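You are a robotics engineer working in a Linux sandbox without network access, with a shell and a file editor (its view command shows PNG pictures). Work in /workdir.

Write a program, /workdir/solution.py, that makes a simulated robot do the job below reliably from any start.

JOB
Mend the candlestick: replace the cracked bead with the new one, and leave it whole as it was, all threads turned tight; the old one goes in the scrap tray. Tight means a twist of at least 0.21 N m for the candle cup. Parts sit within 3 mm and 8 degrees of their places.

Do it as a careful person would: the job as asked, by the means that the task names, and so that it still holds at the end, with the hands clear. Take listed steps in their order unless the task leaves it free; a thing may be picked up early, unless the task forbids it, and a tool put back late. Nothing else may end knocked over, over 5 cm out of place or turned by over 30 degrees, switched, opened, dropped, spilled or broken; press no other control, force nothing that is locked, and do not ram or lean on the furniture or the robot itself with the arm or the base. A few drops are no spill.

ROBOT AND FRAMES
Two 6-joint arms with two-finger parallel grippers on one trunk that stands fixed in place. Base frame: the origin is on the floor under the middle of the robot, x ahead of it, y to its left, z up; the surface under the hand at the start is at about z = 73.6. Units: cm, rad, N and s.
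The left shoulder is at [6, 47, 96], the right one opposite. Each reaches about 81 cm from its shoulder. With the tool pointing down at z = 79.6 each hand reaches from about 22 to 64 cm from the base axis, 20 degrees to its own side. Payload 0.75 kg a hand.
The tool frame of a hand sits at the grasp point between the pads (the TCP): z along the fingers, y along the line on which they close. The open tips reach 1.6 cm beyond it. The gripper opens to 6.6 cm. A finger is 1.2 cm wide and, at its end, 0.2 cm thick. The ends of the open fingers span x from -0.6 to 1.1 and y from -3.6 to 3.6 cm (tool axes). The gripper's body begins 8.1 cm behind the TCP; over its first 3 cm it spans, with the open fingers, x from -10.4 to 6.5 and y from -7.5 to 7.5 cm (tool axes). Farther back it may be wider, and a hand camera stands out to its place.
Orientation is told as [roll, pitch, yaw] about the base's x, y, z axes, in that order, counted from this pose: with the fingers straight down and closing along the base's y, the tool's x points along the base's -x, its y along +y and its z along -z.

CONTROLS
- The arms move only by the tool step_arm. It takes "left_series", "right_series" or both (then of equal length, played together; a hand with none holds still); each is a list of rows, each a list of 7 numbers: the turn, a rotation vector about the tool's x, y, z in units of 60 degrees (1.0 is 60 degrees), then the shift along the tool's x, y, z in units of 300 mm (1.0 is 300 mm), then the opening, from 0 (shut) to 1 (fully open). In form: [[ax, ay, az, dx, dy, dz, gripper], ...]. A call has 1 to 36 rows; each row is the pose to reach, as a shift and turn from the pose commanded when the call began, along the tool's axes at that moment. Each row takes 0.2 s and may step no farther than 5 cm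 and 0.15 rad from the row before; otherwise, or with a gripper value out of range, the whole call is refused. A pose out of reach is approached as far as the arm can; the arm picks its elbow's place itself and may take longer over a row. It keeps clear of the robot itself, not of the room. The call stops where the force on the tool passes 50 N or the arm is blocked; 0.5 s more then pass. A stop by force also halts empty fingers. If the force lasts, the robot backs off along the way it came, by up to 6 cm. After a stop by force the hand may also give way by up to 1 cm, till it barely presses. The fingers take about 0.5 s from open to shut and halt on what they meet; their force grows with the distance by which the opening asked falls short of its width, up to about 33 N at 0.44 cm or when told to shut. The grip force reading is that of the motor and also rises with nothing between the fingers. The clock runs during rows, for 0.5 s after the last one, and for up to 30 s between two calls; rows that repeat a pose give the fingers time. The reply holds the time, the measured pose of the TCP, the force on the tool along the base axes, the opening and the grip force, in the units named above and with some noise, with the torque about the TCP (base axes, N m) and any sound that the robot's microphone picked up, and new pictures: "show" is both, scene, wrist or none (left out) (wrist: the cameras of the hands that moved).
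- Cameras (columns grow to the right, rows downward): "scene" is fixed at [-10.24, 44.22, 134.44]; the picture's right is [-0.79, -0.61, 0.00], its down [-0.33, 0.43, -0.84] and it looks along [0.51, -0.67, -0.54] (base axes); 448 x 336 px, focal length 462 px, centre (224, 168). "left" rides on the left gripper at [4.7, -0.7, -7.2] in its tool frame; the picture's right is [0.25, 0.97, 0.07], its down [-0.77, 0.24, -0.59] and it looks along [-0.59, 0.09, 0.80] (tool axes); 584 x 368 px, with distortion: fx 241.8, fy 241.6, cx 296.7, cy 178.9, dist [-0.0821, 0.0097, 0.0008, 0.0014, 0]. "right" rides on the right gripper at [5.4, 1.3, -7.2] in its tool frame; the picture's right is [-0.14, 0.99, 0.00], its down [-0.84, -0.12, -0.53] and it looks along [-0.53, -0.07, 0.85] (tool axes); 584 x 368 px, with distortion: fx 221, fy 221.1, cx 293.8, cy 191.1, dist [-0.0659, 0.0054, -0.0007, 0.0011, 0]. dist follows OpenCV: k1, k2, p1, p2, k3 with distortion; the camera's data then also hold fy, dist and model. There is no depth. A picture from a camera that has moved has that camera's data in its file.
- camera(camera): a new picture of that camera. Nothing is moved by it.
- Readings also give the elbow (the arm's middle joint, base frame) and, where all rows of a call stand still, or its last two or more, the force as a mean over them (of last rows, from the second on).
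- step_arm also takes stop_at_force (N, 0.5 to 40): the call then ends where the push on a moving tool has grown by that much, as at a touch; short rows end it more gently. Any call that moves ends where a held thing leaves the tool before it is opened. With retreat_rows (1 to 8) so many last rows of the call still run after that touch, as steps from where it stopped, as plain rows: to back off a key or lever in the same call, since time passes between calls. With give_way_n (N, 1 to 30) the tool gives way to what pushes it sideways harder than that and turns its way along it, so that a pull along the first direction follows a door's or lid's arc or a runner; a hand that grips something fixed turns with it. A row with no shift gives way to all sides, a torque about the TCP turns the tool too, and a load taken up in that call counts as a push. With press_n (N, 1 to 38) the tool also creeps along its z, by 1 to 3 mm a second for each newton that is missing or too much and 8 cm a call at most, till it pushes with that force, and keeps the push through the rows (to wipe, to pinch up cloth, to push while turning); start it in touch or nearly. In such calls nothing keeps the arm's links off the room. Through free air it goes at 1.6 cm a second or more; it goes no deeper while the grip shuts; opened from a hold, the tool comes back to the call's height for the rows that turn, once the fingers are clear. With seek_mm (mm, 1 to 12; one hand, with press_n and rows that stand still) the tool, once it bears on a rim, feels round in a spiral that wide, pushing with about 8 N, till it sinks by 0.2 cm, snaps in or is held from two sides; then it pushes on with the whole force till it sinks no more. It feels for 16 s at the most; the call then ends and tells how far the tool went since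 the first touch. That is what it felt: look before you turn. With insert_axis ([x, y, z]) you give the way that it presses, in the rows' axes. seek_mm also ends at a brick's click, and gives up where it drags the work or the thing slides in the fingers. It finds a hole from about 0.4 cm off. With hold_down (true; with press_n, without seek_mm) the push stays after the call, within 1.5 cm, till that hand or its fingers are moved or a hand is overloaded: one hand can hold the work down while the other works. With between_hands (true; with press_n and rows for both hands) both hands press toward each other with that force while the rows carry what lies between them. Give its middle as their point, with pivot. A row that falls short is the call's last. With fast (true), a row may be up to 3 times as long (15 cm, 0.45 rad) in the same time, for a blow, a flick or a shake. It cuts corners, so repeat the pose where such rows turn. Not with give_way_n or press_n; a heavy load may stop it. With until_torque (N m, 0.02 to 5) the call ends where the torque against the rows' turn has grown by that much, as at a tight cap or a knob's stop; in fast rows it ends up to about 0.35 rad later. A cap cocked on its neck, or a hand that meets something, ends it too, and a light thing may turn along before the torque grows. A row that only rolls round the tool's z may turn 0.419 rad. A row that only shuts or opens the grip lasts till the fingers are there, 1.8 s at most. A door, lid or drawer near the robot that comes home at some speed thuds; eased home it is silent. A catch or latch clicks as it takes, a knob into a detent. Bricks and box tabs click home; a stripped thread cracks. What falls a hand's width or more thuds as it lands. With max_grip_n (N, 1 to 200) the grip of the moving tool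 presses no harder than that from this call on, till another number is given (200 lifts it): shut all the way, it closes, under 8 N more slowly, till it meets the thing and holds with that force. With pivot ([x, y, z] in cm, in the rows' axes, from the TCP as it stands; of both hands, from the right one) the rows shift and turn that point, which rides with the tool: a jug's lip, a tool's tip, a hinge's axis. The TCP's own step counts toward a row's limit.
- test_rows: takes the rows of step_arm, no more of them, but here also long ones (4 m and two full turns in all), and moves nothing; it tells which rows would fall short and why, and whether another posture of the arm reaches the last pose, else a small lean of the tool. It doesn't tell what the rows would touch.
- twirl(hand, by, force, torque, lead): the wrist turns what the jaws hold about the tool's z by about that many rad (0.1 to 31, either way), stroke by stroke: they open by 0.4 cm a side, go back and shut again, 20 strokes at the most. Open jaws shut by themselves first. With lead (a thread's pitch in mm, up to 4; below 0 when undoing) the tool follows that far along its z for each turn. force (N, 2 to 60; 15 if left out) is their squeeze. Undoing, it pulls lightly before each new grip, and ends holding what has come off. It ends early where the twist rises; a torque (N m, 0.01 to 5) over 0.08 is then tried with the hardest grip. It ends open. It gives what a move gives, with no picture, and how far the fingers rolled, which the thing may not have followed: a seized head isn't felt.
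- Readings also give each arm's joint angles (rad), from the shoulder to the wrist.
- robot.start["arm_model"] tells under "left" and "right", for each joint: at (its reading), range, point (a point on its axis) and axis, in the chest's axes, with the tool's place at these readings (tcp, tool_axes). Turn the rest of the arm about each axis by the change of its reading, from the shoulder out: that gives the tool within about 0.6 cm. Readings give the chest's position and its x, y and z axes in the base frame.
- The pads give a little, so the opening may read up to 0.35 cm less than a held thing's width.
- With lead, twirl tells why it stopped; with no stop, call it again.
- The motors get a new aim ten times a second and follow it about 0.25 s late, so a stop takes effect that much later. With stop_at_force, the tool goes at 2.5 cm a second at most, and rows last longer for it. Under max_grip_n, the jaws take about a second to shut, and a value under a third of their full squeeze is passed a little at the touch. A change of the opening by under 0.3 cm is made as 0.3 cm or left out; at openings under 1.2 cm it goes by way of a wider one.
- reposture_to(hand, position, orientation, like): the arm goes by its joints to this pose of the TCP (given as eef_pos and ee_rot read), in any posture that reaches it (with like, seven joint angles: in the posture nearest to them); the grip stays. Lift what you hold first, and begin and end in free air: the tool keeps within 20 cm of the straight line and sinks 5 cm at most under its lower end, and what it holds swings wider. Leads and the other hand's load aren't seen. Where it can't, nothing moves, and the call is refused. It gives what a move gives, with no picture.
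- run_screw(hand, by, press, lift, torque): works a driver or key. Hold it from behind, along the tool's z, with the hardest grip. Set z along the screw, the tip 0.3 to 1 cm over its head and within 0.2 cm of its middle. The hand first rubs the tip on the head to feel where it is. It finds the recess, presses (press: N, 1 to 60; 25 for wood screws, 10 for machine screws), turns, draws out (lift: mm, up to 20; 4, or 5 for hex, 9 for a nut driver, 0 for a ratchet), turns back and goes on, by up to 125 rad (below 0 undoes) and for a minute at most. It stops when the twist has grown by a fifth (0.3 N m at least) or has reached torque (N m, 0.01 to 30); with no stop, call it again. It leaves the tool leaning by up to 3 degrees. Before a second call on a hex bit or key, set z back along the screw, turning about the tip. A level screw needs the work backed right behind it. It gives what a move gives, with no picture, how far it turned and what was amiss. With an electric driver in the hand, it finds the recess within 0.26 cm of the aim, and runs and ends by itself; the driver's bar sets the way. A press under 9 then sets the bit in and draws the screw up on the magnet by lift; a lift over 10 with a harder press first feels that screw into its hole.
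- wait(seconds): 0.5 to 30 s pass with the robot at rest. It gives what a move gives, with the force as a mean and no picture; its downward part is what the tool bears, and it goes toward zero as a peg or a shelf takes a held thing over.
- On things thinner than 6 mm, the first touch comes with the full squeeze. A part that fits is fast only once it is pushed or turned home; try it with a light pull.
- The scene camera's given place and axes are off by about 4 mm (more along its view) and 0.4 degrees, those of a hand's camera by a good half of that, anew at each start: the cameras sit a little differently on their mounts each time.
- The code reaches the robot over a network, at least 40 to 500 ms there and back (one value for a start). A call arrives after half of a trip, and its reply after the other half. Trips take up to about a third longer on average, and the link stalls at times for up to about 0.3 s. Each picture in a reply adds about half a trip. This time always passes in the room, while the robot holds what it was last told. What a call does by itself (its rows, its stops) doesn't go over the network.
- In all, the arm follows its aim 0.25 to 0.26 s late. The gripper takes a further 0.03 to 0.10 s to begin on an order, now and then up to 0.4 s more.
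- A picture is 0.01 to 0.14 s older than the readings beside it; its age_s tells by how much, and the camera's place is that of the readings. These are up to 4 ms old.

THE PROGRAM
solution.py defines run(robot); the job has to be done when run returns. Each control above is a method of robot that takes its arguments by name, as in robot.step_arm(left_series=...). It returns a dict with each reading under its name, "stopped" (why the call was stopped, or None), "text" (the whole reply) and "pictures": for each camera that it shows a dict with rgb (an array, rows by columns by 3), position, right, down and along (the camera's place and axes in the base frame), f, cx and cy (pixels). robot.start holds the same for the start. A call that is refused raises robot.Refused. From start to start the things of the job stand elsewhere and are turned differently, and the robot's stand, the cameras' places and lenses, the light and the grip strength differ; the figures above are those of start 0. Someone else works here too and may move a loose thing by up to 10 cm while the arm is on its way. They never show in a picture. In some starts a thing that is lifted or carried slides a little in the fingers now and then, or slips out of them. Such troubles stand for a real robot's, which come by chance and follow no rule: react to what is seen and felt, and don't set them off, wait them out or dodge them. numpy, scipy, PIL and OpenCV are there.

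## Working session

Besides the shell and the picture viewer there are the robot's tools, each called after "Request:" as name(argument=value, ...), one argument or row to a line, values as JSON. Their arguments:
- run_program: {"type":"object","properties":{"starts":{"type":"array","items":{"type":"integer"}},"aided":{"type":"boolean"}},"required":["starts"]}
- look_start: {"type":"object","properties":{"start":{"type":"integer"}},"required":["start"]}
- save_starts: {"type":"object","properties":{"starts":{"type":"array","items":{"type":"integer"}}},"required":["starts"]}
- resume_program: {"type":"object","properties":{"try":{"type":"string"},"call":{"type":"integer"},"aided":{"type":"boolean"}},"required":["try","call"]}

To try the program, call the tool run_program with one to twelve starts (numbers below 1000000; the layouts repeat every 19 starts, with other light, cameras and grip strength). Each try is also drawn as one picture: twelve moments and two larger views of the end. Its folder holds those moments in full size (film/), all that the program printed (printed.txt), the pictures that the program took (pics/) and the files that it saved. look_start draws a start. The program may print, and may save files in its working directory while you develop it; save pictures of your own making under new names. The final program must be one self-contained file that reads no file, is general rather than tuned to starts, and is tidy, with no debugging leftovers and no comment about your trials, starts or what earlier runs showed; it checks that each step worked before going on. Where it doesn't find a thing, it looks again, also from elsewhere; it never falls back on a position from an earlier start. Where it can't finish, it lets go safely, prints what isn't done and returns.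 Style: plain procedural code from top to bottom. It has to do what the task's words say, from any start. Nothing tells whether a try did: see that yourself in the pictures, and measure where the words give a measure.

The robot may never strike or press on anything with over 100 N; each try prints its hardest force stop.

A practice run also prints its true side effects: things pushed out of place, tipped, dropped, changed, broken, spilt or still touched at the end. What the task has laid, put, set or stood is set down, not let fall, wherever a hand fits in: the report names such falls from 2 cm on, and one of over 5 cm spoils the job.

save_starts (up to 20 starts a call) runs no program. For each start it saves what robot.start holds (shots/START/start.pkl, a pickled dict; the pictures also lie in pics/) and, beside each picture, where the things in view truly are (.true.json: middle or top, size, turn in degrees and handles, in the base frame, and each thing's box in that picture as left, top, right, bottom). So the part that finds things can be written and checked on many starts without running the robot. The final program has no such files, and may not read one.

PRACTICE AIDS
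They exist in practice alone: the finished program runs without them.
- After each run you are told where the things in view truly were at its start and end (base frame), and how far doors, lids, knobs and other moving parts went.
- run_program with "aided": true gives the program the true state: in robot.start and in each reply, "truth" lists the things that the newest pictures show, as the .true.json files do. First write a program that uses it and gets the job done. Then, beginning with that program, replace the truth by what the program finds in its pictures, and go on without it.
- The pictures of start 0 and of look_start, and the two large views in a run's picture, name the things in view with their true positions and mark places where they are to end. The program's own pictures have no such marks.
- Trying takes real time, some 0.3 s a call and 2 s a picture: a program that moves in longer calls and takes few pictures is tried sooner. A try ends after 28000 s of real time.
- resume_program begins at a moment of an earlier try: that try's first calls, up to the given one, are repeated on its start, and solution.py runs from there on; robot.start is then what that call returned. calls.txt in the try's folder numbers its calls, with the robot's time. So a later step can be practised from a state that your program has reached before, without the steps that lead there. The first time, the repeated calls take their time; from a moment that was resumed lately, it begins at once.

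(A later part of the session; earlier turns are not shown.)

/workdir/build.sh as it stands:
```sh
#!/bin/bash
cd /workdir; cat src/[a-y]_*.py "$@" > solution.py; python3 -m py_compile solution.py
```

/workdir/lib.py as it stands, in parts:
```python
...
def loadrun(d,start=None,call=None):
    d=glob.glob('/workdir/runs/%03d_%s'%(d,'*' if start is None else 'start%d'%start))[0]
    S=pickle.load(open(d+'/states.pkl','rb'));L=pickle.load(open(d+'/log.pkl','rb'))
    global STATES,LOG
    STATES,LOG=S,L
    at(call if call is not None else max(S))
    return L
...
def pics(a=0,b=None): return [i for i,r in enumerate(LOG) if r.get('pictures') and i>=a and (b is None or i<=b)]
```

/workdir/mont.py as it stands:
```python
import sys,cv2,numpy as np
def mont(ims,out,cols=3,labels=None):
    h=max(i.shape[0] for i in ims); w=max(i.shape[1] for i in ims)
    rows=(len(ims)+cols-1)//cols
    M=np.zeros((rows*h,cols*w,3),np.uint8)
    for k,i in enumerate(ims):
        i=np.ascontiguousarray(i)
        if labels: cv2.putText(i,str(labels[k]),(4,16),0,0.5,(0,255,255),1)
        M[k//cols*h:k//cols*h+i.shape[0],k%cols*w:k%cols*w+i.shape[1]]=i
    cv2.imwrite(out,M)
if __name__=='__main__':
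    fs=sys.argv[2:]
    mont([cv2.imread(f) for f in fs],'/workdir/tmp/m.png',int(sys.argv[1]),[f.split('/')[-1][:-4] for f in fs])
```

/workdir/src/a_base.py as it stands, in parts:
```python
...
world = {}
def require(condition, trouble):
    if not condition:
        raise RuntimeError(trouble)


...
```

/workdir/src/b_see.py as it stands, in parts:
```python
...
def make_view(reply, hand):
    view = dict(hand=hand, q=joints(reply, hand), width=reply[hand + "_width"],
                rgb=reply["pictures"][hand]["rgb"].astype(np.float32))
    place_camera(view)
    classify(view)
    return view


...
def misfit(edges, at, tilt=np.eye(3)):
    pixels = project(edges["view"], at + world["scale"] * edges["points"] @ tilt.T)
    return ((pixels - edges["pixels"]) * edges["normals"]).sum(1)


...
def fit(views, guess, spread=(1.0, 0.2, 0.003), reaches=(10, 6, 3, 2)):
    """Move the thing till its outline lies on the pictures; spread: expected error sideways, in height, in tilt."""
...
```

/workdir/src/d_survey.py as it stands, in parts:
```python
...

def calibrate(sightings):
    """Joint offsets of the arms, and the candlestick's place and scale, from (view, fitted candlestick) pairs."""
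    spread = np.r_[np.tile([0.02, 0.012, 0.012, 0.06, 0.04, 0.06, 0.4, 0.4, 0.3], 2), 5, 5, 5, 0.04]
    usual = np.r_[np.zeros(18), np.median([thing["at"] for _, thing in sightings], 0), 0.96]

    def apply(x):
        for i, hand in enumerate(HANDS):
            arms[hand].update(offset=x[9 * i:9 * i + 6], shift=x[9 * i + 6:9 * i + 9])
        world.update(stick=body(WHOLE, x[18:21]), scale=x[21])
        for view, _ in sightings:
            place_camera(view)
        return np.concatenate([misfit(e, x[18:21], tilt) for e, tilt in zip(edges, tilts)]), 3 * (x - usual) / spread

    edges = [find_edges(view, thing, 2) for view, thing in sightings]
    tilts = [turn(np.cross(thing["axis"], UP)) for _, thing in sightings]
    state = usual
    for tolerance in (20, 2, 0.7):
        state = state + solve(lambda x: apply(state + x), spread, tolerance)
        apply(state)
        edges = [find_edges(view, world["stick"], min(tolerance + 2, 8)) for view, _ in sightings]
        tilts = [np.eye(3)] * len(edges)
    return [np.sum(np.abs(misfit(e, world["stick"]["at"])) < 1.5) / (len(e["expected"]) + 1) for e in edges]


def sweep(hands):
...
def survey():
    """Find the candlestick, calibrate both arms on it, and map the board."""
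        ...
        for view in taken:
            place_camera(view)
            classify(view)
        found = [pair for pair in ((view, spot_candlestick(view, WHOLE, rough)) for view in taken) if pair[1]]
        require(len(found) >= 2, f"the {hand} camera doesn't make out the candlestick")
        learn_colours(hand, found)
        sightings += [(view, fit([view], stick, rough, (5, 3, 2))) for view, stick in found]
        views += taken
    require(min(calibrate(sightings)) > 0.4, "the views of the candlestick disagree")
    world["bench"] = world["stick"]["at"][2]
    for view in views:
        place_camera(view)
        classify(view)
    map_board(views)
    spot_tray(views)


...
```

```bash
cd /workdir && cp -r src old/src5 && python3 - <<'E'
from tmp.ed import *
sub('d_survey.py','''        tilts = [np.eye(3)] * len(edges)
    return [np.sum(np.abs(misfit(e, world["stick"]["at"])) < 1.5) / (len(e["expected"]) + 1) for e in edges]
''','''        tilts = [np.eye(3)] * len(edges)
    matches = [fit([view], world["stick"], reaches=(4, 2))["match"] for view, _ in sightings]
    require(sorted(matches)[1] > 0.45, "the views of the candlestick disagree")
''')
sub('d_survey.py','''    require(min(calibrate(sightings)) > 0.4, "the views of the candlestick disagree")
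''','''    calibrate(sightings)
''')
E
cat > tmp/sv3.py <<'E'
import sys
exec(open('/workdir/lib.py').read())
d=sys.argv[1].split('/')[-1];run,start=int(d[:3]),int(d.split('start')[1])
L=loadrun(run,start,0)
class R: start=L[0]
world['robot']=R
P=iter([c for c in pics(1) if 'look_at' in L[c]['stack']]);Q=iter([c for c in pics(1) if 'sweep' in L[c]['stack']])
def look_at(hand,*a,**k):
    c=next(P);v=make_view(L[c],hand);v['call']=c;return v
def sweep(hands):
    for c in Q: yield make_view(L[c],[k for k in L[c]['pictures']][0])
_c=calibrate
def calibrate(s):
    try:_c(s)
    finally: print(d,np.array([fit([v],world['stick'],reaches=(4,2))['match'] for v,_ in s]),round(world['scale'],3))
try: survey()
except RuntimeError as e: print(d,e)
E
nproc; ls -d runs/02[23]_* runs/032_* | xargs -P 4 -n 1 python3 tmp/sv3.py 2>&1 | tail -40
```

```text
2
022_start117 [0.9  0.91 0.88 0.9  0.92 0.92 0.95 0.95 0.93 0.9 ] 0.927
022_start116 [0.95 0.94 0.96 0.9  0.93 0.94 0.93 0.95 0.94 0.91] 0.977
022_start115 [0.91 0.91 0.94 0.94 0.93 0.94 0.97 0.95 0.89 0.92] 0.994
022_start114 [0.78 0.85 0.9  0.8  0.9  0.86 0.92 0.95 0.95 0.88] 0.974
022_start118 [0.87 0.9  0.95 0.9  0.86 0.79 0.92 0.9  0.83 0.9 ] 0.937
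022_start119 [0.86 0.93 0.96 0.92 0.91 0.94 0.87 0.95 0.94 0.88] 0.931
022_start120 [0.88 0.94 0.9  0.93 0.92 0.96 0.95 0.93 0.91 0.9 ] 0.975
022_start122 [0.86 0.89 0.92 0.95 0.83 0.86 0.87 0.83 0.95 0.87] 0.984
022_start123 [0.91 0.93 0.91 0.94 0.89 0.91 0.95 0.95 0.87 0.95] 0.941
022_start124 [0.9  0.9  0.91 0.91 0.9  0.93 0.95 0.95 0.94 0.91] 0.981
022_start129 [0.94 0.95 0.95 0.95 0.88 0.93 0.95 0.9  0.94 0.88] 0.997
022_start131 [0.9  0.93 0.91 0.94 0.96 0.91 0.93 0.94 0.93 0.92] 0.921
023_start117 [0.89 0.91 0.88 0.91 0.92 0.92 0.96 0.95 0.91 0.9 ] 0.924
023_start125 [0.97 0.94 0.92 0.94 0.89 0.92 0.92 0.93 0.77 0.9 ] 0.975
023_start121 [0.84 0.81 0.84 0.85 0.83 0.79 0.86 0.77 0.88 0.88] 0.929
023_start126 [0.91 0.84 0.92 0.96 0.95 0.86 0.92 0.95 0.91 0.92] 0.941
023_start130 [0.94 0.92 0.9  0.95 0.9  0.91 0.93 0.94 0.89 0.9 ] 0.924
023_start127 [0.92 0.92 0.95 0.92 0.88 0.88 0.95 0.93 0.94 0.89] 0.968
023_start132 [0.9  0.91 0.95 0.94 0.88 0.88 0.92 0.96 0.94 0.92] 0.945
023_start128 [0.81 0.87 0.87 0.81 0.88 0.81 0.87 0.83 0.88 0.72] 0.973
023_start136 [0.84 0.89 0.83 0.89 0.89 0.93 0.93 0.96 0.85 0.89] 0.934
023_start137 [0.94 0.96 0.96 0.95 0.93 0.84 0.95 0.94 0.88 0.85] 0.938
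023_start141 [0.9  0.94 0.89 0.96 0.9  0.95 0.9  0.9  0.87 0.82] 0.99
023_start160 [0.83 0.89 0.89 0.95 0.85 0.89 0.88 0.9  0.9  0.91] 0.991
032_start1033 [0.9  0.95 0.92 0.95 0.93 0.77 0.9  0.84 0.85 0.96] 0.935
032_start1031 [0.83 0.93 0.78 0.88 0.93 0.91 0.93 0.95 0.94 0.94] 0.924
032_start1054 [0.92 0.91 0.89 0.94 0.9  0.93 0.95 0.95 0.93 0.94] 0.939
032_start1069 [0.85 0.95 0.96 0.88 0.89 0.92 0.9  0.93 0.96 0.85] 0.92
032_start1071 [0.93 0.93 0.92 0.94 0.91 0.92 0.92 0.96 0.81 0.87] 0.918
032_start1081 [0.89 0.91 0.9  0.96 0.94 0.91 0.95 0.92 0.81 0.87] 0.932
032_start1107 [0.63 0.78 0.71 0.61 0.83 0.92 0.85 0.8  0.92 0.79] 0.937
032_start1092 [0.81 0.76 0.78 0.79 0.86 0.81 0.95 0.95 0.77 0.95] 0.94
032_start1121 [0.94 0.95 0.96 0.95 0.9  0.94 0.92 0.96 0.84 0.93] 0.98
032_start1134 [0.94 0.91 0.95 0.95 0.92 0.94 0.95 0.94 0.91 0.93] 0.966
032_start1138 [0.86 0.81 0.88 0.95 0.89 0.87 0.83 0.9  0.92 0.91] 0.927
032_start1152 [0.92 0.83 0.94 0.89 0.89 0.83 0.89 0.94 0.89] 0.94
```

```bash
cd /workdir && ./build.sh && wc -l solution.py && python3 -m pyflakes solution.py 2>&1 | head; python3 -c "import ast;ast.parse(open('solution.py').read())"; grep -nE "open\(|pickle|truth|import " solution.py; awk 'length>120' solution.py; cp solution.py old/final1.py
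```

```text
1327 solution.py
python3.13: No module named pyflakes
2:import cv2
3:import numpy as np
4:from scipy.optimize import least_squares
5:from scipy.spatial.transform import Rotation
```

Request:
run_program(
  starts=[2000,2001,2002,2003,2004,2005,2006,2007,2008,2009,2010,2011],
)

```text
start 2000: the program ran to its end; ended at 951 s after 471 calls; force stops 0; side effects: none; picture: runs/033_start2000/film.png
truly, at the start (base frame, cm): candlestick foot middle [39.5, -8.2, 80.8], turned -66.0 degrees; brass spacer middle [39.5, -8.2, 77.6], turned -66.0 degrees; large blue bead middle [39.5, -8.2, 79.4], turned -66.0 degrees; new bead middle [33.1, 4.0, 75.9], turned -80.0 degrees; large blue bead middle [39.5, -8.2, 84.9], turned -66.0 degrees; candle cup middle [39.5, -8.2, 88.1], turned -66.0 degrees; cracked bead middle [39.5, -8.2, 82.2], turned -66.0 degrees; scrap tray top [36.9, -28.8, 74.8], turned -11.0 degrees; label middle [34.5, 22.8, 78.6], turned -86.0 degrees; label feeder middle [40.7, 23.2, 78.5], turned -86.0 degrees; scrap tray middle [36.9, -28.8, 75.7], turned -11.0 degrees; repair board middle [33.1, -11.0, 74.0], turned -89.0 degrees; candlestick leaflet middle [67.2, -14.4, 86.8], turned -89.0 degrees; mailer right inner wall middle [36.4, 38.8, 73.7], turned to -0.0 degrees (shut 90.0, open 0.0); mailer right wall top middle [35.2, 41.3, 73.7], turned to -0.0 degrees (shut 90.0, open 0.0); mailer right front ear middle [26.7, 41.3, 73.7], turned to -0.0 degrees (shut 90.0, open 0.0)
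truly, at the end (base frame, cm): candlestick foot middle [39.3, -8.3, 80.8], turned -70.0 degrees; brass spacer middle [39.3, -8.3, 77.6], turned -69.0 degrees; large blue bead middle [39.3, -8.3, 79.4], turned -70.0 degrees; new bead middle [39.3, -8.3, 82.2], turned -37.0 degrees; large blue bead middle [39.3, -8.3, 84.9], turned -70.0 degrees; candle cup middle [39.3, -8.3, 88.1], turned 179.0 degrees; cracked bead middle [37.1, -28.8, 76.3], turned -25.0 degrees; scrap tray top [36.7, -28.9, 74.8], turned -11.0 degrees; scrap tray middle [36.7, -28.9, 75.7], turned -11.0 degrees; label middle [34.5, 22.8, 78.6], turned -86.0 degrees; label feeder middle [40.7, 23.2, 78.5], turned -86.0 degrees; repair board middle [32.9, -11.1, 74.0], turned -88.0 degrees; candlestick leaflet middle [67.2, -14.4, 86.8], turned -89.0 degrees
truly, parts that move: mailer right inner wall turns from 90 (shut) to 0 (open) degrees: -0 at the start, -0 to -0 on the way, -0 at the end; mailer right wall top turns from 90 (shut) to 0 (open) degrees: -0 at the start, -0 to -0 on the way, -0 at the end; mailer right front ear turns from 90 (shut) to 0 (open) degrees: -0 at the start, -0 to -0 on the way, -0 at the end; mailer right outer wall turns from 90 (shut) to 0 (open) degrees: -0 at the start, -0 to -0 on the way, -0 at the end; mailer right back ear turns from 90 (shut) to 0 (open) degrees: 0 at the start, 0 to 0 on the way, 0 at the end; mailer right lid wing turns from 90 (shut) to 0 (open) degrees: 0 at the start, 0 to 0 on the way, 0 at the end; mailer back wall turns from 90 (shut) to 0 (open) degrees: -0 at the start, -0 to -0 on the way, -0 at the end; mailer lid turns from 90 (shut) to 0 (open) degrees: -0 at the start, -0 to -0 on the way, -0 at the end
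The candlestick is mended.

start 2001: the program ran to its end; ended at 1171 s after 502 calls; force stops 0; side effects: none; picture: runs/033_start2001/film.png
truly, at the start (base frame, cm): candlestick foot middle [47.3, 8.2, 81.1], turned -43.0 degrees; brass spacer middle [47.3, 8.2, 77.8], turned -43.0 degrees; large blue bead middle [47.3, 8.2, 79.6], turned -43.0 degrees; new bead middle [45.9, 18.9, 75.9], turned -54.0 degrees; large blue bead middle [47.3, 8.2, 85.5], turned -43.0 degrees; candle cup middle [47.3, 8.2, 88.8], turned -43.0 degrees; cracked bead middle [47.3, 8.2, 82.5], turned -43.0 degrees; scrap tray top [59.2, 16.6, 74.8], turned 1.0 degrees; label middle [30.2, 37.3, 78.7], turned -51.0 degrees; label feeder middle [35.0, 41.2, 78.6], turned -51.0 degrees; repair board middle [55.1, 5.6, 74.0], turned -59.0 degrees; scrap tray middle [59.2, 16.6, 75.7], turned 1.0 degrees; mailer right lid wing middle [28.7, 50.6, 73.7], turned to 0.0 degrees (shut 90.0, open 0.0); mailer right back ear middle [20.7, 49.6, 73.7], turned to 0.0 degrees (shut 90.0, open 0.0); mailer right outer wall middle [13.1, 48.6, 73.7], turned to -0.0 degrees (shut 90.0, open 0.0); mailer tuck flap middle [35.7, 60.6, 73.7], turned to -0.0 degrees (shut 90.0, open 0.0)
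truly, at the end (base frame, cm): candlestick foot middle [47.1, 8.2, 81.1], turned -113.0 degrees; brass spacer middle [47.1, 8.2, 77.8], turned -113.0 degrees; large blue bead middle [47.1, 8.2, 79.6], turned -113.0 degrees; new bead middle [47.1, 8.1, 82.5], turned -167.0 degrees; large blue bead middle [47.1, 8.1, 85.5], turned 68.0 degrees; candle cup middle [47.1, 8.2, 88.8], turned -83.0 degrees; cracked bead middle [59.2, 16.4, 76.3], turned -55.0 degrees; scrap tray top [59.3, 16.5, 74.8], turned 1.0 degrees; label feeder middle [35.0, 41.2, 78.6], turned -51.0 degrees; label middle [30.2, 37.3, 78.7], turned -51.0 degrees; scrap tray middle [59.3, 16.5, 75.7], turned 1.0 degrees
truly, parts that move: mailer right lid wing turns from 90 (shut) to 0 (open) degrees: 0 at the start, 0 to 0 on the way, 0 at the end; mailer right back ear turns from 90 (shut) to 0 (open) degrees: 0 at the start, 0 to 0 on the way, 0 at the end; mailer right outer wall turns from 90 (shut) to 0 (open) degrees: -0 at the start, -0 to -0 on the way, -0 at the end; mailer tuck flap turns from 90 (shut) to 0 (open) degrees: -0 at the start, -0 to -0 on the way, -0 at the end; mailer lid turns from 90 (shut) to 0 (open) degrees: -0 at the start, -0 to -0 on the way, -0 at the end; mailer back wall turns from 90 (shut) to 0 (open) degrees: -0 at the start, -0 to -0 on the way, -0 at the end; mailer right inner wall turns from 90 (shut) to 0 (open) degrees: -0 at the start, -0 to -0 on the way, -0 at the end; mailer right wall top turns from 90 (shut) to 0 (open) degrees: -0 at the start, -0 to -0 on the way, -0 at the end
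The candlestick is mended.

start 2002: the program ran to its end; ended at 1029 s after 504 calls; force stops 0; side effects: none; picture: runs/033_start2002/film.png
truly, at the start (base frame, cm): candlestick foot middle [36.0, -12.9, 82.0], turned -59.0 degrees; brass spacer middle [36.0, -12.9, 78.9], turned -59.0 degrees; large blue bead middle [36.0, -12.9, 80.6], turned -59.0 degrees; new bead middle [32.2, 3.4, 77.1], turned -81.0 degrees; large blue bead middle [36.0, -12.9, 86.2], turned -59.0 degrees; candle cup middle [36.0, -12.9, 89.3], turned -59.0 degrees; cracked bead middle [36.0, -12.9, 83.4], turned -59.0 degrees; scrap tray top [36.9, -26.5, 76.0], turned 159.0 degrees; repair board middle [33.7, -11.5, 75.2], turned -87.0 degrees; scrap tray middle [36.9, -26.5, 77.0], turned 159.0 degrees; label middle [33.8, 25.8, 79.9], turned -86.0 degrees; label feeder middle [40.0, 26.3, 79.8], turned -86.0 degrees; candlestick leaflet middle [66.3, -0.4, 88.1], turned -82.0 degrees
truly, at the end (base frame, cm): candlestick foot middle [36.0, -12.6, 82.0], turned -86.0 degrees; brass spacer middle [36.0, -12.6, 78.9], turned -86.0 degrees; large blue bead middle [36.0, -12.6, 80.6], turned -86.0 degrees; new bead middle [35.9, -12.6, 83.4], turned -62.0 degrees; large blue bead middle [36.0, -12.6, 86.2], turned -84.0 degrees; candle cup middle [36.0, -12.6, 89.3], turned -145.0 degrees; cracked bead middle [37.2, -26.3, 77.5], turned -73.0 degrees; scrap tray top [36.9, -26.5, 76.0], turned 159.0 degrees; mailer right inner wall middle [36.7, 42.4, 75.0], turned to -0.0 degrees (shut 90.0, open 0.0); label middle [33.8, 25.8, 79.9], turned -86.0 degrees; label feeder middle [40.0, 26.3, 79.8], turned -86.0 degrees; scrap tray middle [36.9, -26.5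, 77.0], turned 159.0 degrees; mailer leaflet middle [66.5, 56.9, 88.1], turned -86.0 degrees; repair board middle [33.7, -11.6, 75.2], turned -87.0 degrees
truly, parts that move: mailer right inner wall turns from 90 (shut) to 0 (open) degrees: -0 at the start, -0 to -0 on the way, -0 at the end; mailer right wall top turns from 90 (shut) to 0 (open) degrees: -0 at the start, -0 to -0 on the way, -0 at the end; mailer right outer wall turns from 90 (shut) to 0 (open) degrees: -0 at the start, -0 to -0 on the way, -0 at the end; mailer right back ear turns from 90 (shut) to 0 (open) degrees: 0 at the start, 0 to 0 on the way, 0 at the end; mailer right front ear turns from 90 (shut) to 0 (open) degrees: -0 at the start, -0 to -0 on the way, -0 at the end
The candlestick is mended.

start 2003: the program ran to its end; ended at 1347 s after 666 calls; force stops 0; side effects: none; picture: runs/033_start2003/film.png
truly, at the start (base frame, cm): candlestick foot middle [42.0, -0.8, 81.2], turned -69.0 degrees; brass spacer middle [42.0, -0.8, 77.8], turned -69.0 degrees; large blue bead middle [42.0, -0.8, 79.6], turned -69.0 degrees; new bead middle [36.7, 8.3, 75.9], turned -37.0 degrees; large blue bead middle [42.0, -0.8, 85.6], turned -69.0 degrees; candle cup middle [42.0, -0.8, 88.9], turned -69.0 degrees; cracked bead middle [42.0, -0.8, 82.6], turned -69.0 degrees; scrap tray top [57.6, 4.6, 74.7], turned -61.0 degrees; label middle [28.0, 24.3, 78.5], turned -45.0 degrees; label feeder middle [32.4, 28.7, 78.4], turned -45.0 degrees; mailer right inner wall middle [18.0, 23.1, 73.6], turned to -0.0 degrees (shut 90.0, open 0.0); mailer right wall top middle [16.1, 25.2, 73.6], turned to -0.0 degrees (shut 90.0, open 0.0); repair board middle [49.7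, -1.5, 73.9], turned -40.0 degrees; mailer right outer wall middle [14.1, 27.4, 73.6], turned to -0.0 degrees (shut 90.0, open 0.0); mailer right back ear middle [19.2, 33.1, 73.6], turned to 0.0 degrees (shut 90.0, open 0.0); scrap tray middle [57.6, 4.6, 75.6], turned -61.0 degrees
truly, at the end (base frame, cm): candlestick foot middle [41.5, -2.5, 81.2], turned 139.0 degrees; brass spacer middle [41.5, -2.5, 77.8], turned 139.0 degrees; large blue bead middle [41.5, -2.4, 79.6], turned 139.0 degrees; new bead middle [41.6, -2.4, 82.6], turned -26.0 degrees; large blue bead middle [41.5, -2.4, 85.6], turned 22.0 degrees; candle cup middle [41.5, -2.5, 88.9], turned 30.0 degrees; cracked bead middle [58.0, 4.7, 76.3], turned 163.0 degrees; scrap tray top [57.7, 4.7, 74.7], turned -61.0 degrees; label feeder middle [32.4, 28.7, 78.4], turned -45.0 degrees; label middle [28.0, 24.3, 78.5], turned -45.0 degrees; candlestick leaflet middle [64.9, 27.5, 86.7], turned -46.0 degrees; mailer right inner wall middle [18.0, 23.1, 73.6], turned to -0.0 degrees (shut 90.0, open 0.0); mailer right wall top middle [16.1, 25.2, 73.6], turned to -0.0 degrees (shut 90.0, open 0.0); mailer right outer wall middle [14.1, 27.4, 73.6], turned to -0.0 degrees (shut 90.0, open 0.0)
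truly, parts that move: mailer right inner wall turns from 90 (shut) to 0 (open) degrees: -0 at the start, -0 to -0 on the way, -0 at the end; mailer right wall top turns from 90 (shut) to 0 (open) degrees: -0 at the start, -0 to -0 on the way, -0 at the end; mailer right outer wall turns from 90 (shut) to 0 (open) degrees: -0 at the start, -0 to -0 on the way, -0 at the end; mailer right back ear turns from 90 (shut) to 0 (open) degrees: 0 at the start, 0 to 0 on the way, 0 at the end; mailer right lid wing turns from 90 (shut) to 0 (open) degrees: 0 at the start, 0 to 0 on the way, 0 at the end; mailer tuck flap turns from 90 (shut) to 0 (open) degrees: -0 at the start, -0 to -0 on the way, -0 at the end; mailer lid turns from 90 (shut) to 0 (open) degrees: -0 at the start, -0 to -0 on the way, -0 at the end; mailer back wall turns from 90 (shut) to 0 (open) degrees: -0 at the start, -0 to -0 on the way, -0 at the end
Trying to unscrew the cup: the cup doesn't come off the rod.
Trying to screw the cup on tight: the cup isn't where it lay.
The candlestick is mended.

start 2004: the program ran to its end; ended at 3533 s after 1605 calls; force stops 0; side effects: none; picture: runs/033_start2004/film.png
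truly, at the start (base frame, cm): candlestick foot middle [47.6, 8.5, 82.2], turned -27.0 degrees; brass spacer middle [47.6, 8.5, 78.9], turned -27.0 degrees; large blue bead middle [47.6, 8.5, 80.7], turned -27.0 degrees; new bead middle [40.1, 16.0, 77.2], turned -58.0 degrees; large blue bead middle [47.6, 8.5, 86.4], turned -27.0 degrees; candle cup middle [47.6, 8.5, 89.6], turned -27.0 degrees; cracked bead middle [47.6, 8.5, 83.6], turned -27.0 degrees; scrap tray top [52.1, -6.9, 76.0], turned 48.0 degrees; label middle [28.4, 29.8, 79.8], turned -50.0 degrees; label feeder middle [33.2, 33.8, 79.7], turned -50.0 degrees; mailer right inner wall middle [26.1, 39.4, 74.9], turned to -0.0 degrees (shut 90.0, open 0.0); repair board middle [46.9, 3.1, 75.2], turned -54.0 degrees; scrap tray middle [52.1, -6.9, 76.9], turned 48.0 degrees; mailer right wall top middle [23.6, 40.8, 74.9], turned to -0.0 degrees (shut 90.0, open 0.0); mailer right outer wall middle [21.1, 42.3, 74.9], turned to -0.0 degrees (shut 90.0, open 0.0); mailer right back ear middle [24.3, 49.3, 74.9], turned to 0.0 degrees (shut 90.0, open 0.0)
truly, at the end (base frame, cm): candlestick foot middle [48.7, 8.2, 82.2], turned -60.0 degrees; brass spacer middle [48.8, 8.2, 78.9], turned -60.0 degrees; large blue bead middle [48.7, 8.2, 80.7], turned -60.0 degrees; new bead middle [48.7, 8.2, 83.5], turned 176.0 degrees; large blue bead middle [48.7, 8.1, 86.4], turned 0.0 degrees; candle cup middle [48.7, 8.2, 89.6], turned -130.0 degrees; cracked bead middle [29.2, 11.9, 77.2], turned -13.0 degrees; scrap tray top [52.6, -7.0, 76.0], turned 48.0 degrees; label feeder middle [33.2, 33.8, 79.7], turned -50.0 degrees; label middle [28.4, 29.8, 79.8], turned -50.0 degrees; mailer right inner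 wall middle [26.1, 39.4, 74.9], turned to -0.0 degrees (shut 90.0, open 0.0); mailer right wall top middle [23.6, 40.8, 74.9], turned to -0.0 degrees (shut 90.0, open 0.0); mailer right back ear middle [24.3, 49.3, 74.9], turned to 0.0 degrees (shut 90.0, open 0.0); mailer right outer wall middle [21.1, 42.3, 74.9], turned to -0.0 degrees (shut 90.0, open 0.0); mailer right lid wing middle [27.7, 56.6, 74.9], turned to 0.0 degrees (shut 90.0, open 0.0); mailer right front ear middle [16.6, 36.1, 74.9], turned to -0.0 degrees (shut 90.0, open 0.0)
truly, parts that move: mailer right inner wall turns from 90 (shut) to 0 (open) degrees: -0 at the start, -0 to -0 on the way, -0 at the end; mailer right wall top turns from 90 (shut) to 0 (open) degrees: -0 at the start, -0 to -0 on the way, -0 at the end; mailer right outer wall turns from 90 (shut) to 0 (open) degrees: -0 at the start, -0 to -0 on the way, -0 at the end; mailer right back ear turns from 90 (shut) to 0 (open) degrees: 0 at the start, 0 to 0 on the way, 0 at the end; mailer right lid wing turns from 90 (shut) to 0 (open) degrees: 0 at the start, 0 to 0 on the way, 0 at the end; mailer right front ear turns from 90 (shut) to 0 (open) degrees: -0 at the start, -0 to -0 on the way, -0 at the end; mailer back wall turns from 90 (shut) to 0 (open) degrees: -0 at the start, -0 to -0 on the way, -0 at the end
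Trying to put the cracked bead in the tray: the cracked bead can't be got upright within reach.
Trying to put the cracked bead in the tray: the cracked bead can't be got upright within reach.
Trying to put the cracked bead in the tray: the cracked bead can't be got upright within reach.
Trying to put the cracked bead in the tray: the cracked bead can't be got upright within reach.
Trying to put the cracked bead in the tray: the cracked bead can't be got upright within reach.
Trying to put the cracked bead in the tray: the cracked bead can't be got upright within reach.
Not done: put the cracked bead in the tray.

start 2005: the program ran to its end; ended at 1107 s after 465 calls; force stops 0; side effects: none; picture: runs/033_start2005/film.png
truly, at the start (base frame, cm): candlestick foot middle [37.2, -12.5, 81.7], turned -118.0 degrees; brass spacer middle [37.2, -12.5, 78.3], turned -118.0 degrees; large blue bead middle [37.2, -12.5, 80.2], turned -118.0 degrees; new bead middle [33.2, 5.0, 76.5], turned -84.0 degrees; large blue bead middle [37.2, -12.5, 86.1], turned -118.0 degrees; candle cup middle [37.2, -12.5, 89.4], turned -118.0 degrees; cracked bead middle [37.2, -12.5, 83.1], turned -118.0 degrees; scrap tray top [25.1, 10.8, 75.3], turned 177.0 degrees; label middle [34.0, 20.8, 79.1], turned -85.0 degrees; scrap tray middle [25.1, 10.8, 76.3], turned 177.0 degrees; label feeder middle [40.1, 21.4, 79.0], turned -85.0 degrees; repair board middle [34.4, -11.4, 74.5], turned -83.0 degrees; mailer right inner wall middle [37.9, 31.5, 74.2], turned to -0.0 degrees (shut 90.0, open 0.0); candlestick leaflet middle [64.5, -14.9, 87.3], turned -71.0 degrees; mailer right front ear middle [27.8, 32.0, 74.2], turned to -0.0 degrees (shut 90.0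, open 0.0); mailer right wall top middle [36.1, 33.8, 74.2], turned to -0.0 degrees (shut 90.0, open 0.0)
truly, at the end (base frame, cm): candlestick foot middle [37.4, -12.5, 81.7], turned -117.0 degrees; brass spacer middle [37.3, -12.6, 78.3], turned -117.0 degrees; large blue bead middle [37.3, -12.6, 80.2], turned -117.0 degrees; new bead middle [37.3, -12.6, 83.1], turned -158.0 degrees; large blue bead middle [37.3, -12.6, 86.1], turned -118.0 degrees; candle cup middle [37.4, -12.5, 89.4], turned 5.0 degrees; cracked bead middle [25.0, 10.5, 76.9], turned 145.0 degrees; scrap tray top [25.2, 10.8, 75.3], turned 177.0 degrees; mailer right outer wall middle [34.3, 36.1, 74.2], turned to -0.0 degrees (shut 90.0, open 0.0); mailer right wall top middle [36.1, 33.8, 74.2], turned to -0.0 degrees (shut 90.0, open 0.0); mailer right inner wall middle [37.9, 31.5, 74.2], turned to -0.0 degrees (shut 90.0, open 0.0); label middle [34.0, 20.8, 79.1], turned -85.0 degrees; label feeder middle [40.1, 21.4, 79.0], turned -85.0 degrees; repair board middle [34.4, -11.4, 74.5], turned -83.0 degrees; candlestick leaflet middle [64.5, -14.9, 87.3], turned -71.0 degrees; scrap tray middle [25.2, 10.8, 76.3], turned 177.0 degrees
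truly, parts that move: mailer right inner wall turns from 90 (shut) to 0 (open) degrees: -0 at the start, -0 to -0 on the way, -0 at the end; mailer right front ear turns from 90 (shut) to 0 (open) degrees: -0 at the start, -0 to -0 on the way, -0 at the end; mailer right wall top turns from 90 (shut) to 0 (open) degrees: -0 at the start, -0 to -0 on the way, -0 at the end; mailer right outer wall turns from 90 (shut) to 0 (open) degrees: -0 at the start, -0 to -0 on the way, -0 at the end; mailer back wall turns from 90 (shut) to 0 (open) degrees: -0 at the start, -0 to -0 on the way, -0 at the end; mailer right back ear turns from 90 (shut) to 0 (open) degrees: 0 at the start, 0 to 0 on the way, 0 at the end; mailer right lid wing turns from 90 (shut) to 0 (open) degrees: 0 at the start, 0 to 0 on the way, 0 at the end; mailer lid turns from 90 (shut) to 0 (open) degrees: -0 at the start, -0 to -0 on the way, -0 at the end
The candlestick is mended.

start 2006: the program ran to its end; ended at 1100 s after 461 calls; force stops 0; side effects: none; picture: runs/033_start2006/film.png
truly, at the start (base frame, cm): candlestick foot middle [41.0, -11.0, 81.2], turned -72.0 degrees; brass spacer middle [41.0, -11.0, 77.9], turned -72.0 degrees; large blue bead middle [41.0, -11.0, 79.7], turned -72.0 degrees; new bead middle [38.0, -0.3, 76.0], turned -86.0 degrees; large blue bead middle [41.0, -11.0, 85.5], turned -72.0 degrees; candle cup middle [41.0, -11.0, 88.8], turned -72.0 degrees; cracked bead middle [41.0, -11.0, 82.6], turned -72.0 degrees; scrap tray top [39.7, -23.6, 74.9], turned -161.0 degrees; label middle [40.1, 18.4, 78.7], turned -88.0 degrees; label feeder middle [46.3, 18.6, 78.6], turned -88.0 degrees; repair board middle [39.6, -13.3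, 74.1], turned -82.0 degrees; scrap tray middle [39.7, -23.6, 75.7], turned -161.0 degrees; mailer right lid wing middle [40.1, 30.5, 73.8], turned to 0.0 degrees (shut 90.0, open 0.0); mailer right back ear middle [32.8, 33.9, 73.8], turned to 0.0 degrees (shut 90.0, open 0.0); mailer right inner wall middle [22.9, 32.2, 73.8], turned to -0.0 degrees (shut 90.0, open 0.0); mailer right wall top middle [24.4, 34.7, 73.8], turned to -0.0 degrees (shut 90.0, open 0.0)
truly, at the end (base frame, cm): candlestick foot middle [41.0, -11.0, 81.2], turned -77.0 degrees; brass spacer middle [41.0, -11.1, 77.9], turned -77.0 degrees; large blue bead middle [41.1, -11.0, 79.7], turned -77.0 degrees; new bead middle [41.1, -11.0, 82.6], turned -41.0 degrees; large blue bead middle [41.1, -11.1, 85.5], turned -48.0 degrees; candle cup middle [41.0, -11.0, 88.8], turned -74.0 degrees; cracked bead middle [39.9, -23.5, 76.4], turned 157.0 degrees; scrap tray top [39.8, -23.6, 74.9], turned -161.0 degrees; mailer back wall middle [38.4, 42.9, 73.8], turned to -0.0 degrees (shut 90.0, open 0.0); mailer lid middle [45.0, 38.9, 73.8], turned to -0.0 degrees (shut 90.0, open 0.0); mailer right back ear middle [32.8, 33.9, 73.8], turned to 0.0 degrees (shut 90.0, open 0.0); mailer right lid wing middle [40.1, 30.5, 73.8], turned to 0.0 degrees (shut 90.0, open 0.0); mailer tuck flap middle [51.3, 35.2, 73.8], turned to -0.0 degrees (shut 90.0, open 0.0); scrap tray middle [39.8, -23.6, 75.7], turned -161.0 degrees; label middle [40.1, 18.4, 78.7], turned -88.0 degrees; label feeder middle [46.3, 18.6, 78.6], turned -88.0 degrees
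truly, parts that move: mailer right lid wing turns from 90 (shut) to 0 (open) degrees: 0 at the start, 0 to 0 on the way, 0 at the end; mailer right back ear turns from 90 (shut) to 0 (open) degrees: 0 at the start, 0 to 0 on the way, 0 at the end; mailer right inner wall turns from 90 (shut) to 0 (open) degrees: -0 at the start, -0 to -0 on the way, -0 at the end; mailer right wall top turns from 90 (shut) to 0 (open) degrees: -0 at the start, -0 to -0 on the way, -0 at the end; mailer tuck flap turns from 90 (shut) to 0 (open) degrees: -0 at the start, -0 to -0 on the way, -0 at the end; mailer lid turns from 90 (shut) to 0 (open) degrees: -0 at the start, -0 to -0 on the way, -0 at the end; mailer back wall turns from 90 (shut) to 0 (open) degrees: -0 at the start, -0 to -0 on the way, -0 at the end; mailer left lid wing turns from 90 (shut) to 0 (open) degrees: 0 at the start, 0 to 0 on the way, 0 at the end
The candlestick is mended.

start 2007: the program ran to its end; ended at 1122 s after 519 calls; force stops 0; side effects: none; picture: runs/033_start2007/film.png
truly, at the start (base frame, cm): candlestick foot middle [37.9, -8.4, 80.9], turned -120.0 degrees; brass spacer middle [37.9, -8.4, 77.7], turned -120.0 degrees; large blue bead middle [37.9, -8.4, 79.5], turned -120.0 degrees; new bead middle [36.2, 2.8, 75.9], turned -100.0 degrees; large blue bead middle [37.9, -8.4, 85.1], turned -120.0 degrees; candle cup middle [37.9, -8.4, 88.3], turned -120.0 degrees; cracked bead middle [37.9, -8.4, 82.3], turned -120.0 degrees; scrap tray top [37.6, -21.8, 74.8], turned -93.0 degrees; label middle [35.3, 22.4, 78.6], turned -90.0 degrees; label feeder middle [41.5, 22.4, 78.4], turned -90.0 degrees; scrap tray middle [37.6, -21.8, 75.7], turned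 -93.0 degrees; repair board middle [35.6, -11.0, 74.0], turned -86.0 degrees; candlestick leaflet middle [62.5, 0.6, 86.8], turned -92.0 degrees; mailer right lid wing middle [36.0, 39.5, 73.6], turned to 0.0 degrees (shut 90.0, open 0.0); mailer right back ear middle [28.4, 42.1, 73.6], turned to 0.0 degrees (shut 90.0, open 0.0); mailer right inner wall middle [18.7, 39.3, 73.6], turned to -0.0 degrees (shut 90.0, open 0.0)
truly, at the end (base frame, cm): candlestick foot middle [38.1, -7.9, 80.9], turned -131.0 degrees; brass spacer middle [38.1, -7.9, 77.7], turned -131.0 degrees; large blue bead middle [38.1, -7.9, 79.5], turned -131.0 degrees; new bead middle [38.1, -7.9, 82.3], turned -149.0 degrees; large blue bead middle [38.1, -7.9, 85.1], turned -131.0 degrees; candle cup middle [38.1, -7.9, 88.3], turned 91.0 degrees; cracked bead middle [37.7, -21.7, 76.3], turned -162.0 degrees; scrap tray top [37.7, -21.7, 74.8], turned -93.0 degrees; mailer right lid wing middle [36.0, 39.5, 73.6], turned to 0.0 degrees (shut 90.0, open 0.0); mailer lid middle [39.9, 48.4, 73.6], turned to -0.0 degrees (shut 90.0, open 0.0); mailer right back ear middle [28.4, 42.1, 73.6], turned to 0.0 degrees (shut 90.0, open 0.0); mailer tuck flap middle [46.6, 45.4, 73.6], turned to -0.0 degrees (shut 90.0, open 0.0); mailer back wall middle [32.9, 51.6, 73.6], turned to -0.0 degrees (shut 90.0, open 0.0); label middle [35.3, 22.4, 78.6], turned -90.0 degrees; label feeder middle [41.5, 22.4, 78.4], turned -90.0 degrees; mailer left lid wing middle [44.0, 57.2, 73.6], turned to 0.0 degrees (shut 90.0, open 0.0)
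truly, parts that move: mailer right lid wing turns from 90 (shut) to 0 (open) degrees: 0 at the start, 0 to 0 on the way, 0 at the end; mailer right back ear turns from 90 (shut) to 0 (open) degrees: 0 at the start, 0 to 0 on the way, 0 at the end; mailer right inner wall turns from 90 (shut) to 0 (open) degrees: -0 at the start, -0 to -0 on the way, -0 at the end; mailer lid turns from 90 (shut) to 0 (open) degrees: -0 at the start, -0 to -0 on the way, -0 at the end; mailer tuck flap turns from 90 (shut) to 0 (open) degrees: -0 at the start, -0 to -0 on the way, -0 at the end; mailer back wall turns from 90 (shut) to 0 (open) degrees: -0 at the start, -0 to -0 on the way, -0 at the end; mailer left lid wing turns from 90 (shut) to 0 (open) degrees: 0 at the start, 0 to 0 on the way, 0 at the end
Trying to screw the cup on tight: the cup isn't where it lay.
The candlestick is mended.

start 2008: the program ran to its end; ended at 1160 s after 513 calls; force stops 0; side effects: none; picture: runs/033_start2008/film.png
truly, at the start (base frame, cm): candlestick foot middle [40.1, -7.8, 80.6], turned -41.0 degrees; brass spacer middle [40.1, -7.8, 77.2], turned -41.0 degrees; large blue bead middle [40.1, -7.8, 79.1], turned -41.0 degrees; new bead middle [35.0, 1.5, 75.4], turned -74.0 degrees; large blue bead middle [40.1, -7.8, 84.9], turned -41.0 degrees; candle cup middle [40.1, -7.8, 88.2], turned -41.0 degrees; cracked bead middle [40.1, -7.8, 82.0], turned -41.0 degrees; scrap tray top [43.6, -28.7, 74.3], turned 106.0 degrees; label middle [35.2, 23.6, 78.1], turned -86.0 degrees; label feeder middle [41.4, 24.0, 78.0], turned -86.0 degrees; scrap tray middle [43.6, -28.7, 75.2], turned 106.0 degrees; repair board middle [36.3, -13.9, 73.5], turned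 -83.0 degrees; mailer right lid wing middle [35.9, 34.8, 73.2], turned to 0.0 degrees (shut 90.0, open 0.0); mailer right inner wall middle [18.9, 31.6, 73.2], turned to -0.0 degrees (shut 90.0, open 0.0); mailer right back ear middle [27.9, 36.1, 73.2], turned to 0.0 degrees (shut 90.0, open 0.0); mailer right wall top middle [19.6, 34.4, 73.2], turned to -0.0 degrees (shut 90.0, open 0.0)
truly, at the end (base frame, cm): candlestick foot middle [40.3, -6.3, 80.6], turned -59.0 degrees; brass spacer middle [40.3, -6.4, 77.2], turned -59.0 degrees; large blue bead middle [40.3, -6.3, 79.1], turned -59.0 degrees; new bead middle [40.2, -6.3, 82.0], turned -47.0 degrees; large blue bead middle [40.3, -6.3, 84.9], turned -50.0 degrees; candle cup middle [40.3, -6.3, 88.2], turned -114.0 degrees; cracked bead middle [43.9, -28.8, 75.8], turned -63.0 degrees; scrap tray top [43.9, -28.1, 74.3], turned 106.0 degrees; scrap tray middle [43.9, -28.1, 75.2], turned 106.0 degrees; repair board middle [36.6, -13.3, 73.5], turned -83.0 degrees
truly, parts that move: mailer right lid wing turns from 90 (shut) to 0 (open) degrees: 0 at the start, 0 to 0 on the way, 0 at the end; mailer right inner wall turns from 90 (shut) to 0 (open) degrees: -0 at the start, -0 to -0 on the way, -0 at the end; mailer right back ear turns from 90 (shut) to 0 (open) degrees: 0 at the start, 0 to 0 on the way, 0 at the end; mailer right wall top turns from 90 (shut) to 0 (open) degrees: -0 at the start, -0 to -0 on the way, -0 at the end; mailer lid turns from 90 (shut) to 0 (open) degrees: -0 at the start, -0 to -0 on the way, -0 at the end; mailer tuck flap turns from 90 (shut) to 0 (open) degrees: -0 at the start, -0 to -0 on the way, -0 at the end; mailer back wall turns from 90 (shut) to 0 (open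) degrees: -0 at the start, -0 to -0 on the way, -0 at the end; mailer right outer wall turns from 90 (shut) to 0 (open) degrees: -0 at the start, -0 to -0 on the way, -0 at the end
The candlestick is mended.

start 2009: the program ran to its end; ended at 1038 s after 518 calls; force stops 0; side effects: none; picture: runs/033_start2009/film.png
truly, at the start (base frame, cm): candlestick foot middle [37.9, -6.0, 81.4], turned -76.0 degrees; brass spacer middle [37.9, -6.0, 78.1], turned -76.0 degrees; large blue bead middle [37.9, -6.0, 79.9], turned -76.0 degrees; new bead middle [31.9, 5.4, 76.2], turned -78.0 degrees; large blue bead middle [37.9, -6.0, 85.8], turned -76.0 degrees; candle cup middle [37.9, -6.0, 89.1], turned -76.0 degrees; cracked bead middle [37.9, -6.0, 82.8], turned -76.0 degrees; scrap tray top [35.3, -19.1, 75.1], turned -160.0 degrees; label middle [35.5, 22.6, 78.9], turned -92.0 degrees; label feeder middle [41.7, 22.4, 78.8], turned -92.0 degrees; repair board middle [31.2, -10.3, 74.3], turned -93.0 degrees; candlestick leaflet middle [60.6, -3.3, 87.1], turned -86.0 degrees; scrap tray middle [35.3, -19.1, 76.0], turned -160.0 degrees; mailer right lid wing middle [37.0, 32.9, 74.0], turned to 0.0 degrees (shut 90.0, open 0.0); mailer tuck flap middle [49.2, 32.4, 74.0], turned to -0.0 degrees (shut 90.0, open 0.0); mailer right back ear middle [31.8, 39.0, 74.0], turned to 0.0 degrees (shut 90.0, open 0.0)
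truly, at the end (base frame, cm): candlestick foot middle [38.6, -6.1, 81.4], turned -88.0 degrees; brass spacer middle [38.6, -6.1, 78.1], turned -88.0 degrees; large blue bead middle [38.6, -6.1, 79.9], turned -88.0 degrees; new bead middle [38.7, -6.1, 82.8], turned -134.0 degrees; large blue bead middle [38.6, -6.2, 85.8], turned -86.0 degrees; candle cup middle [38.6, -6.1, 89.1], turned -66.0 degrees; cracked bead middle [35.7, -19.1, 76.6], turned 9.0 degrees; scrap tray top [35.5, -19.1, 75.1], turned -159.0 degrees; mailer back wall middle [40.6, 44.8, 74.0], turned to -0.0 degrees (shut 90.0, open 0.0); mailer lid middle [45.0, 38.5, 74.0], turned to -0.0 degrees (shut 90.0, open 0.0); label middle [35.5, 22.6, 78.9], turned -92.0 degrees; label feeder middle [41.7, 22.4, 78.8], turned -92.0 degrees; mailer left lid wing middle [53.1, 43.9, 74.0], turned to 0.0 degrees (shut 90.0, open 0.0); scrap tray middle [35.5, -19.1, 76.0], turned -159.0 degrees; mailer leaflet middle [71.5, 49.8, 87.1], turned -92.0 degrees; repair board middle [31.5, -10.3, 74.3], turned -92.0 degrees
truly, parts that move: mailer right lid wing turns from 90 (shut) to 0 (open) degrees: 0 at the start, 0 to 0 on the way, 0 at the end; mailer tuck flap turns from 90 (shut) to 0 (open) degrees: -0 at the start, -0 to -0 on the way, -0 at the end; mailer right back ear turns from 90 (shut) to 0 (open) degrees: 0 at the start, 0 to 0 on the way, 0 at the end; mailer right inner wall turns from 90 (shut) to 0 (open) degrees: -0 at the start, -0 to -0 on the way, -0 at the end; mailer lid turns from 90 (shut) to 0 (open) degrees: -0 at the start, -0 to -0 on the way, -0 at the end; mailer back wall turns from 90 (shut) to 0 (open) degrees: -0 at the start, -0 to -0 on the way, -0 at the end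; mailer left lid wing turns from 90 (shut) to 0 (open) degrees: 0 at the start, 0 to 0 on the way, 0 at the end; mailer right outer wall turns from 90 (shut) to 0 (open) degrees: -0 at the start, -0 to -0 on the way, -0 at the end
The candlestick is mended.

start 2010: the program ran to its end; ended at 158 s after 50 calls; force stops 0; side effects: none; picture: runs/033_start2010/film.png
truly, at the start (base frame, cm): candlestick foot middle [38.7, -4.7, 80.7], turned -85.0 degrees; brass spacer middle [38.7, -4.7, 77.3], turned -85.0 degrees; large blue bead middle [38.7, -4.7, 79.2], turned -85.0 degrees; new bead middle [40.3, 5.8, 75.4], turned -78.0 degrees; large blue bead middle [38.7, -4.7, 85.2], turned -85.0 degrees; candle cup middle [38.7, -4.7, 88.6], turned -85.0 degrees; cracked bead middle [38.7, -4.7, 82.2], turned -85.0 degrees; scrap tray top [45.8, -17.1, 74.2], turned -101.0 degrees; label middle [39.1, 19.6, 78.0], turned -91.0 degrees; label feeder middle [45.3, 19.5, 77.9], turned -91.0 degrees; scrap tray middle [45.8, -17.1, 75.1], turned -101.0 degrees; repair board middle [41.9, -11.6, 73.4], turned -89.0 degrees; mailer right inner wall middle [43.8, 34.4, 73.1], turned to -0.0 degrees (shut 90.0, open 0.0); mailer right front ear middle [34.1, 37.0, 73.1], turned to -0.0 degrees (shut 90.0, open 0.0); candlestick leaflet middle [71.9, -16.5, 86.3], turned -92.0 degrees; mailer right wall top middle [42.6, 37.0, 73.1], turned to -0.0 degrees (shut 90.0, open 0.0)
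truly, at the end (base frame, cm): candlestick foot middle [38.7, -4.7, 80.7], turned -85.0 degrees; brass spacer middle [38.7, -4.7, 77.3], turned -85.0 degrees; large blue bead middle [38.7, -4.7, 79.2], turned -85.0 degrees; new bead middle [40.3, 5.8, 75.4], turned -78.0 degrees; large blue bead middle [38.7, -4.7, 85.2], turned -85.0 degrees; candle cup middle [38.7, -4.7, 88.6], turned -85.0 degrees; cracked bead middle [38.7, -4.7, 82.2], turned -85.0 degrees; scrap tray top [45.8, -17.1, 74.2], turned -101.0 degrees; mailer right outer wall middle [41.3, 39.6, 73.1], turned to -0.0 degrees (shut 90.0, open 0.0); mailer middle [36.3, 49.8, 73.1], turned -64.0 degrees; mailer front wall middle [29.4, 46.4, 73.1], turned to 0.0 degrees (shut 90.0, open 0.0); mailer right back ear middle [47.8, 43.6, 73.1], turned to 0.0 degrees (shut 90.0, open 0.0); mailer back wall middle [43.4, 53.2, 73.1], turned to -0.0 degrees (shut 90.0, open 0.0); label middle [39.1, 19.6, 78.0], turned -91.0 degrees; mailer right lid wing middle [54.7, 47.9, 73.1], turned to 0.0 degrees (shut 90.0, open 0.0); mailer lid middle [50.3, 56.6, 73.1], turned to -0.0 degrees (shut 90.0, open 0.0)
truly, parts that move: mailer right inner wall turns from 90 (shut) to 0 (open) degrees: -0 at the start, -0 to -0 on the way, -0 at the end; mailer right front ear turns from 90 (shut) to 0 (open) degrees: -0 at the start, -0 to -0 on the way, -0 at the end; mailer right wall top turns from 90 (shut) to 0 (open) degrees: -0 at the start, -0 to -0 on the way, -0 at the end; mailer right outer wall turns from 90 (shut) to 0 (open) degrees: -0 at the start, -0 to -0 on the way, -0 at the end; mailer front wall turns from 90 (shut) to 0 (open) degrees: 0 at the start, 0 to 0 on the way, 0 at the end; mailer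 right back ear turns from 90 (shut) to 0 (open) degrees: 0 at the start, 0 to 0 on the way, 0 at the end; mailer back wall turns from 90 (shut) to 0 (open) degrees: -0 at the start, -0 to -0 on the way, -0 at the end; mailer right lid wing turns from 90 (shut) to 0 (open) degrees: 0 at the start, 0 to 0 on the way, 0 at the end
Trying to find the candlestick: the left camera doesn't make out the candlestick.
Trying to find the candlestick: the left camera doesn't make out the candlestick.
Trying to find the candlestick: the left camera doesn't make out the candlestick.
Trying to find the candlestick: the left camera doesn't make out the candlestick.
Trying to find the candlestick: the left camera doesn't make out the candlestick.
Trying to find the candlestick: the left camera doesn't make out the candlestick.
Not done: find the candlestick, find the scrap tray, find the new bead, unscrew the cup, see the cup on the bench, take off the upper blue bead, see the blue bead on the bench, take off the cracked bead, put the cracked bead in the tray, thread the new bead, thread the blue bead, screw the cup on tight.

start 2011: the program ran to its end; ended at 1203 s after 506 calls; force stops 0; side effects: none; picture: runs/033_start2011/film.png
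truly, at the start (base frame, cm): candlestick foot middle [35.8, 1.9, 80.7], turned -117.0 degrees; brass spacer middle [35.8, 1.9, 77.6], turned -117.0 degrees; large blue bead middle [35.8, 1.9, 79.3], turned -117.0 degrees; new bead middle [35.9, 10.7, 75.8], turned -94.0 degrees; large blue bead middle [35.8, 1.9, 84.8], turned -117.0 degrees; candle cup middle [35.8, 1.9, 88.0], turned -117.0 degrees; cracked bead middle [35.8, 1.9, 82.1], turned -117.0 degrees; scrap tray top [36.3, -14.1, 74.7], turned -175.0 degrees; label middle [35.3, 25.2, 78.6], turned -85.0 degrees; label feeder middle [41.5, 25.7, 78.5], turned -85.0 degrees; scrap tray middle [36.3, -14.1, 75.5], turned -175.0 degrees; repair board middle [34.6, -4.9, 73.9], turned -85.0 degrees; mailer right front ear middle [28.0, 38.9, 73.7], turned to -0.0 degrees (shut 90.0, open 0.0); mailer right inner wall middle [38.0, 39.9, 73.7], turned to -0.0 degrees (shut 90.0, open 0.0); mailer right wall top middle [35.9, 41.8, 73.7], turned to -0.0 degrees (shut 90.0, open 0.0); mailer right outer wall middle [33.8, 43.9, 73.7], turned to -0.0 degrees (shut 90.0, open 0.0)
truly, at the end (base frame, cm): candlestick foot middle [35.9, 1.7, 80.7], turned -145.0 degrees; brass spacer middle [35.9, 1.8, 77.5], turned -145.0 degrees; large blue bead middle [35.9, 1.8, 79.3], turned -145.0 degrees; new bead middle [35.9, 1.8, 82.1], turned -132.0 degrees; large blue bead middle [35.9, 1.7, 84.8], turned -55.0 degrees; candle cup middle [35.9, 1.7, 88.0], turned -127.0 degrees; cracked bead middle [36.4, -14.4, 76.2], turned -99.0 degrees; scrap tray top [36.3, -14.2, 74.7], turned -175.0 degrees; mailer right wall top middle [35.9, 41.8, 73.7], turned to -0.0 degrees (shut 90.0, open 0.0); mailer right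 inner wall middle [38.0, 39.9, 73.7], turned to -0.0 degrees (shut 90.0, open 0.0); mailer right outer wall middle [33.8, 43.9, 73.7], turned to -0.0 degrees (shut 90.0, open 0.0); label middle [35.3, 25.2, 78.6], turned -85.0 degrees; mailer right back ear middle [38.5, 49.9, 73.7], turned to 0.0 degrees (shut 90.0, open 0.0); mailer right front ear middle [28.0, 38.9, 73.7], turned to -0.0 degrees (shut 90.0, open 0.0); label feeder middle [41.5, 25.7, 78.5], turned -85.0 degrees; mailer middle [25.7, 51.7, 73.7], turned -44.0 degrees
truly, parts that move: mailer right front ear turns from 90 (shut) to 0 (open) degrees: -0 at the start, -0 to -0 on the way, -0 at the end; mailer right inner wall turns from 90 (shut) to 0 (open) degrees: -0 at the start, -0 to -0 on the way, -0 at the end; mailer right wall top turns from 90 (shut) to 0 (open) degrees: -0 at the start, -0 to -0 on the way, -0 at the end; mailer right outer wall turns from 90 (shut) to 0 (open) degrees: -0 at the start, -0 to -0 on the way, -0 at the end; mailer right back ear turns from 90 (shut) to 0 (open) degrees: 0 at the start, 0 to 0 on the way, 0 at the end; mailer right lid wing turns from 90 (shut) to 0 (open) degrees: 0 at the start, 0 to 0 on the way, 0 at the end; mailer front wall turns from 90 (shut) to 0 (open) degrees: 0 at the start, 0 to 0 on the way, 0 at the end
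Trying to thread the new bead: the new bead isn't where it lay.
The candlestick is mended.
```

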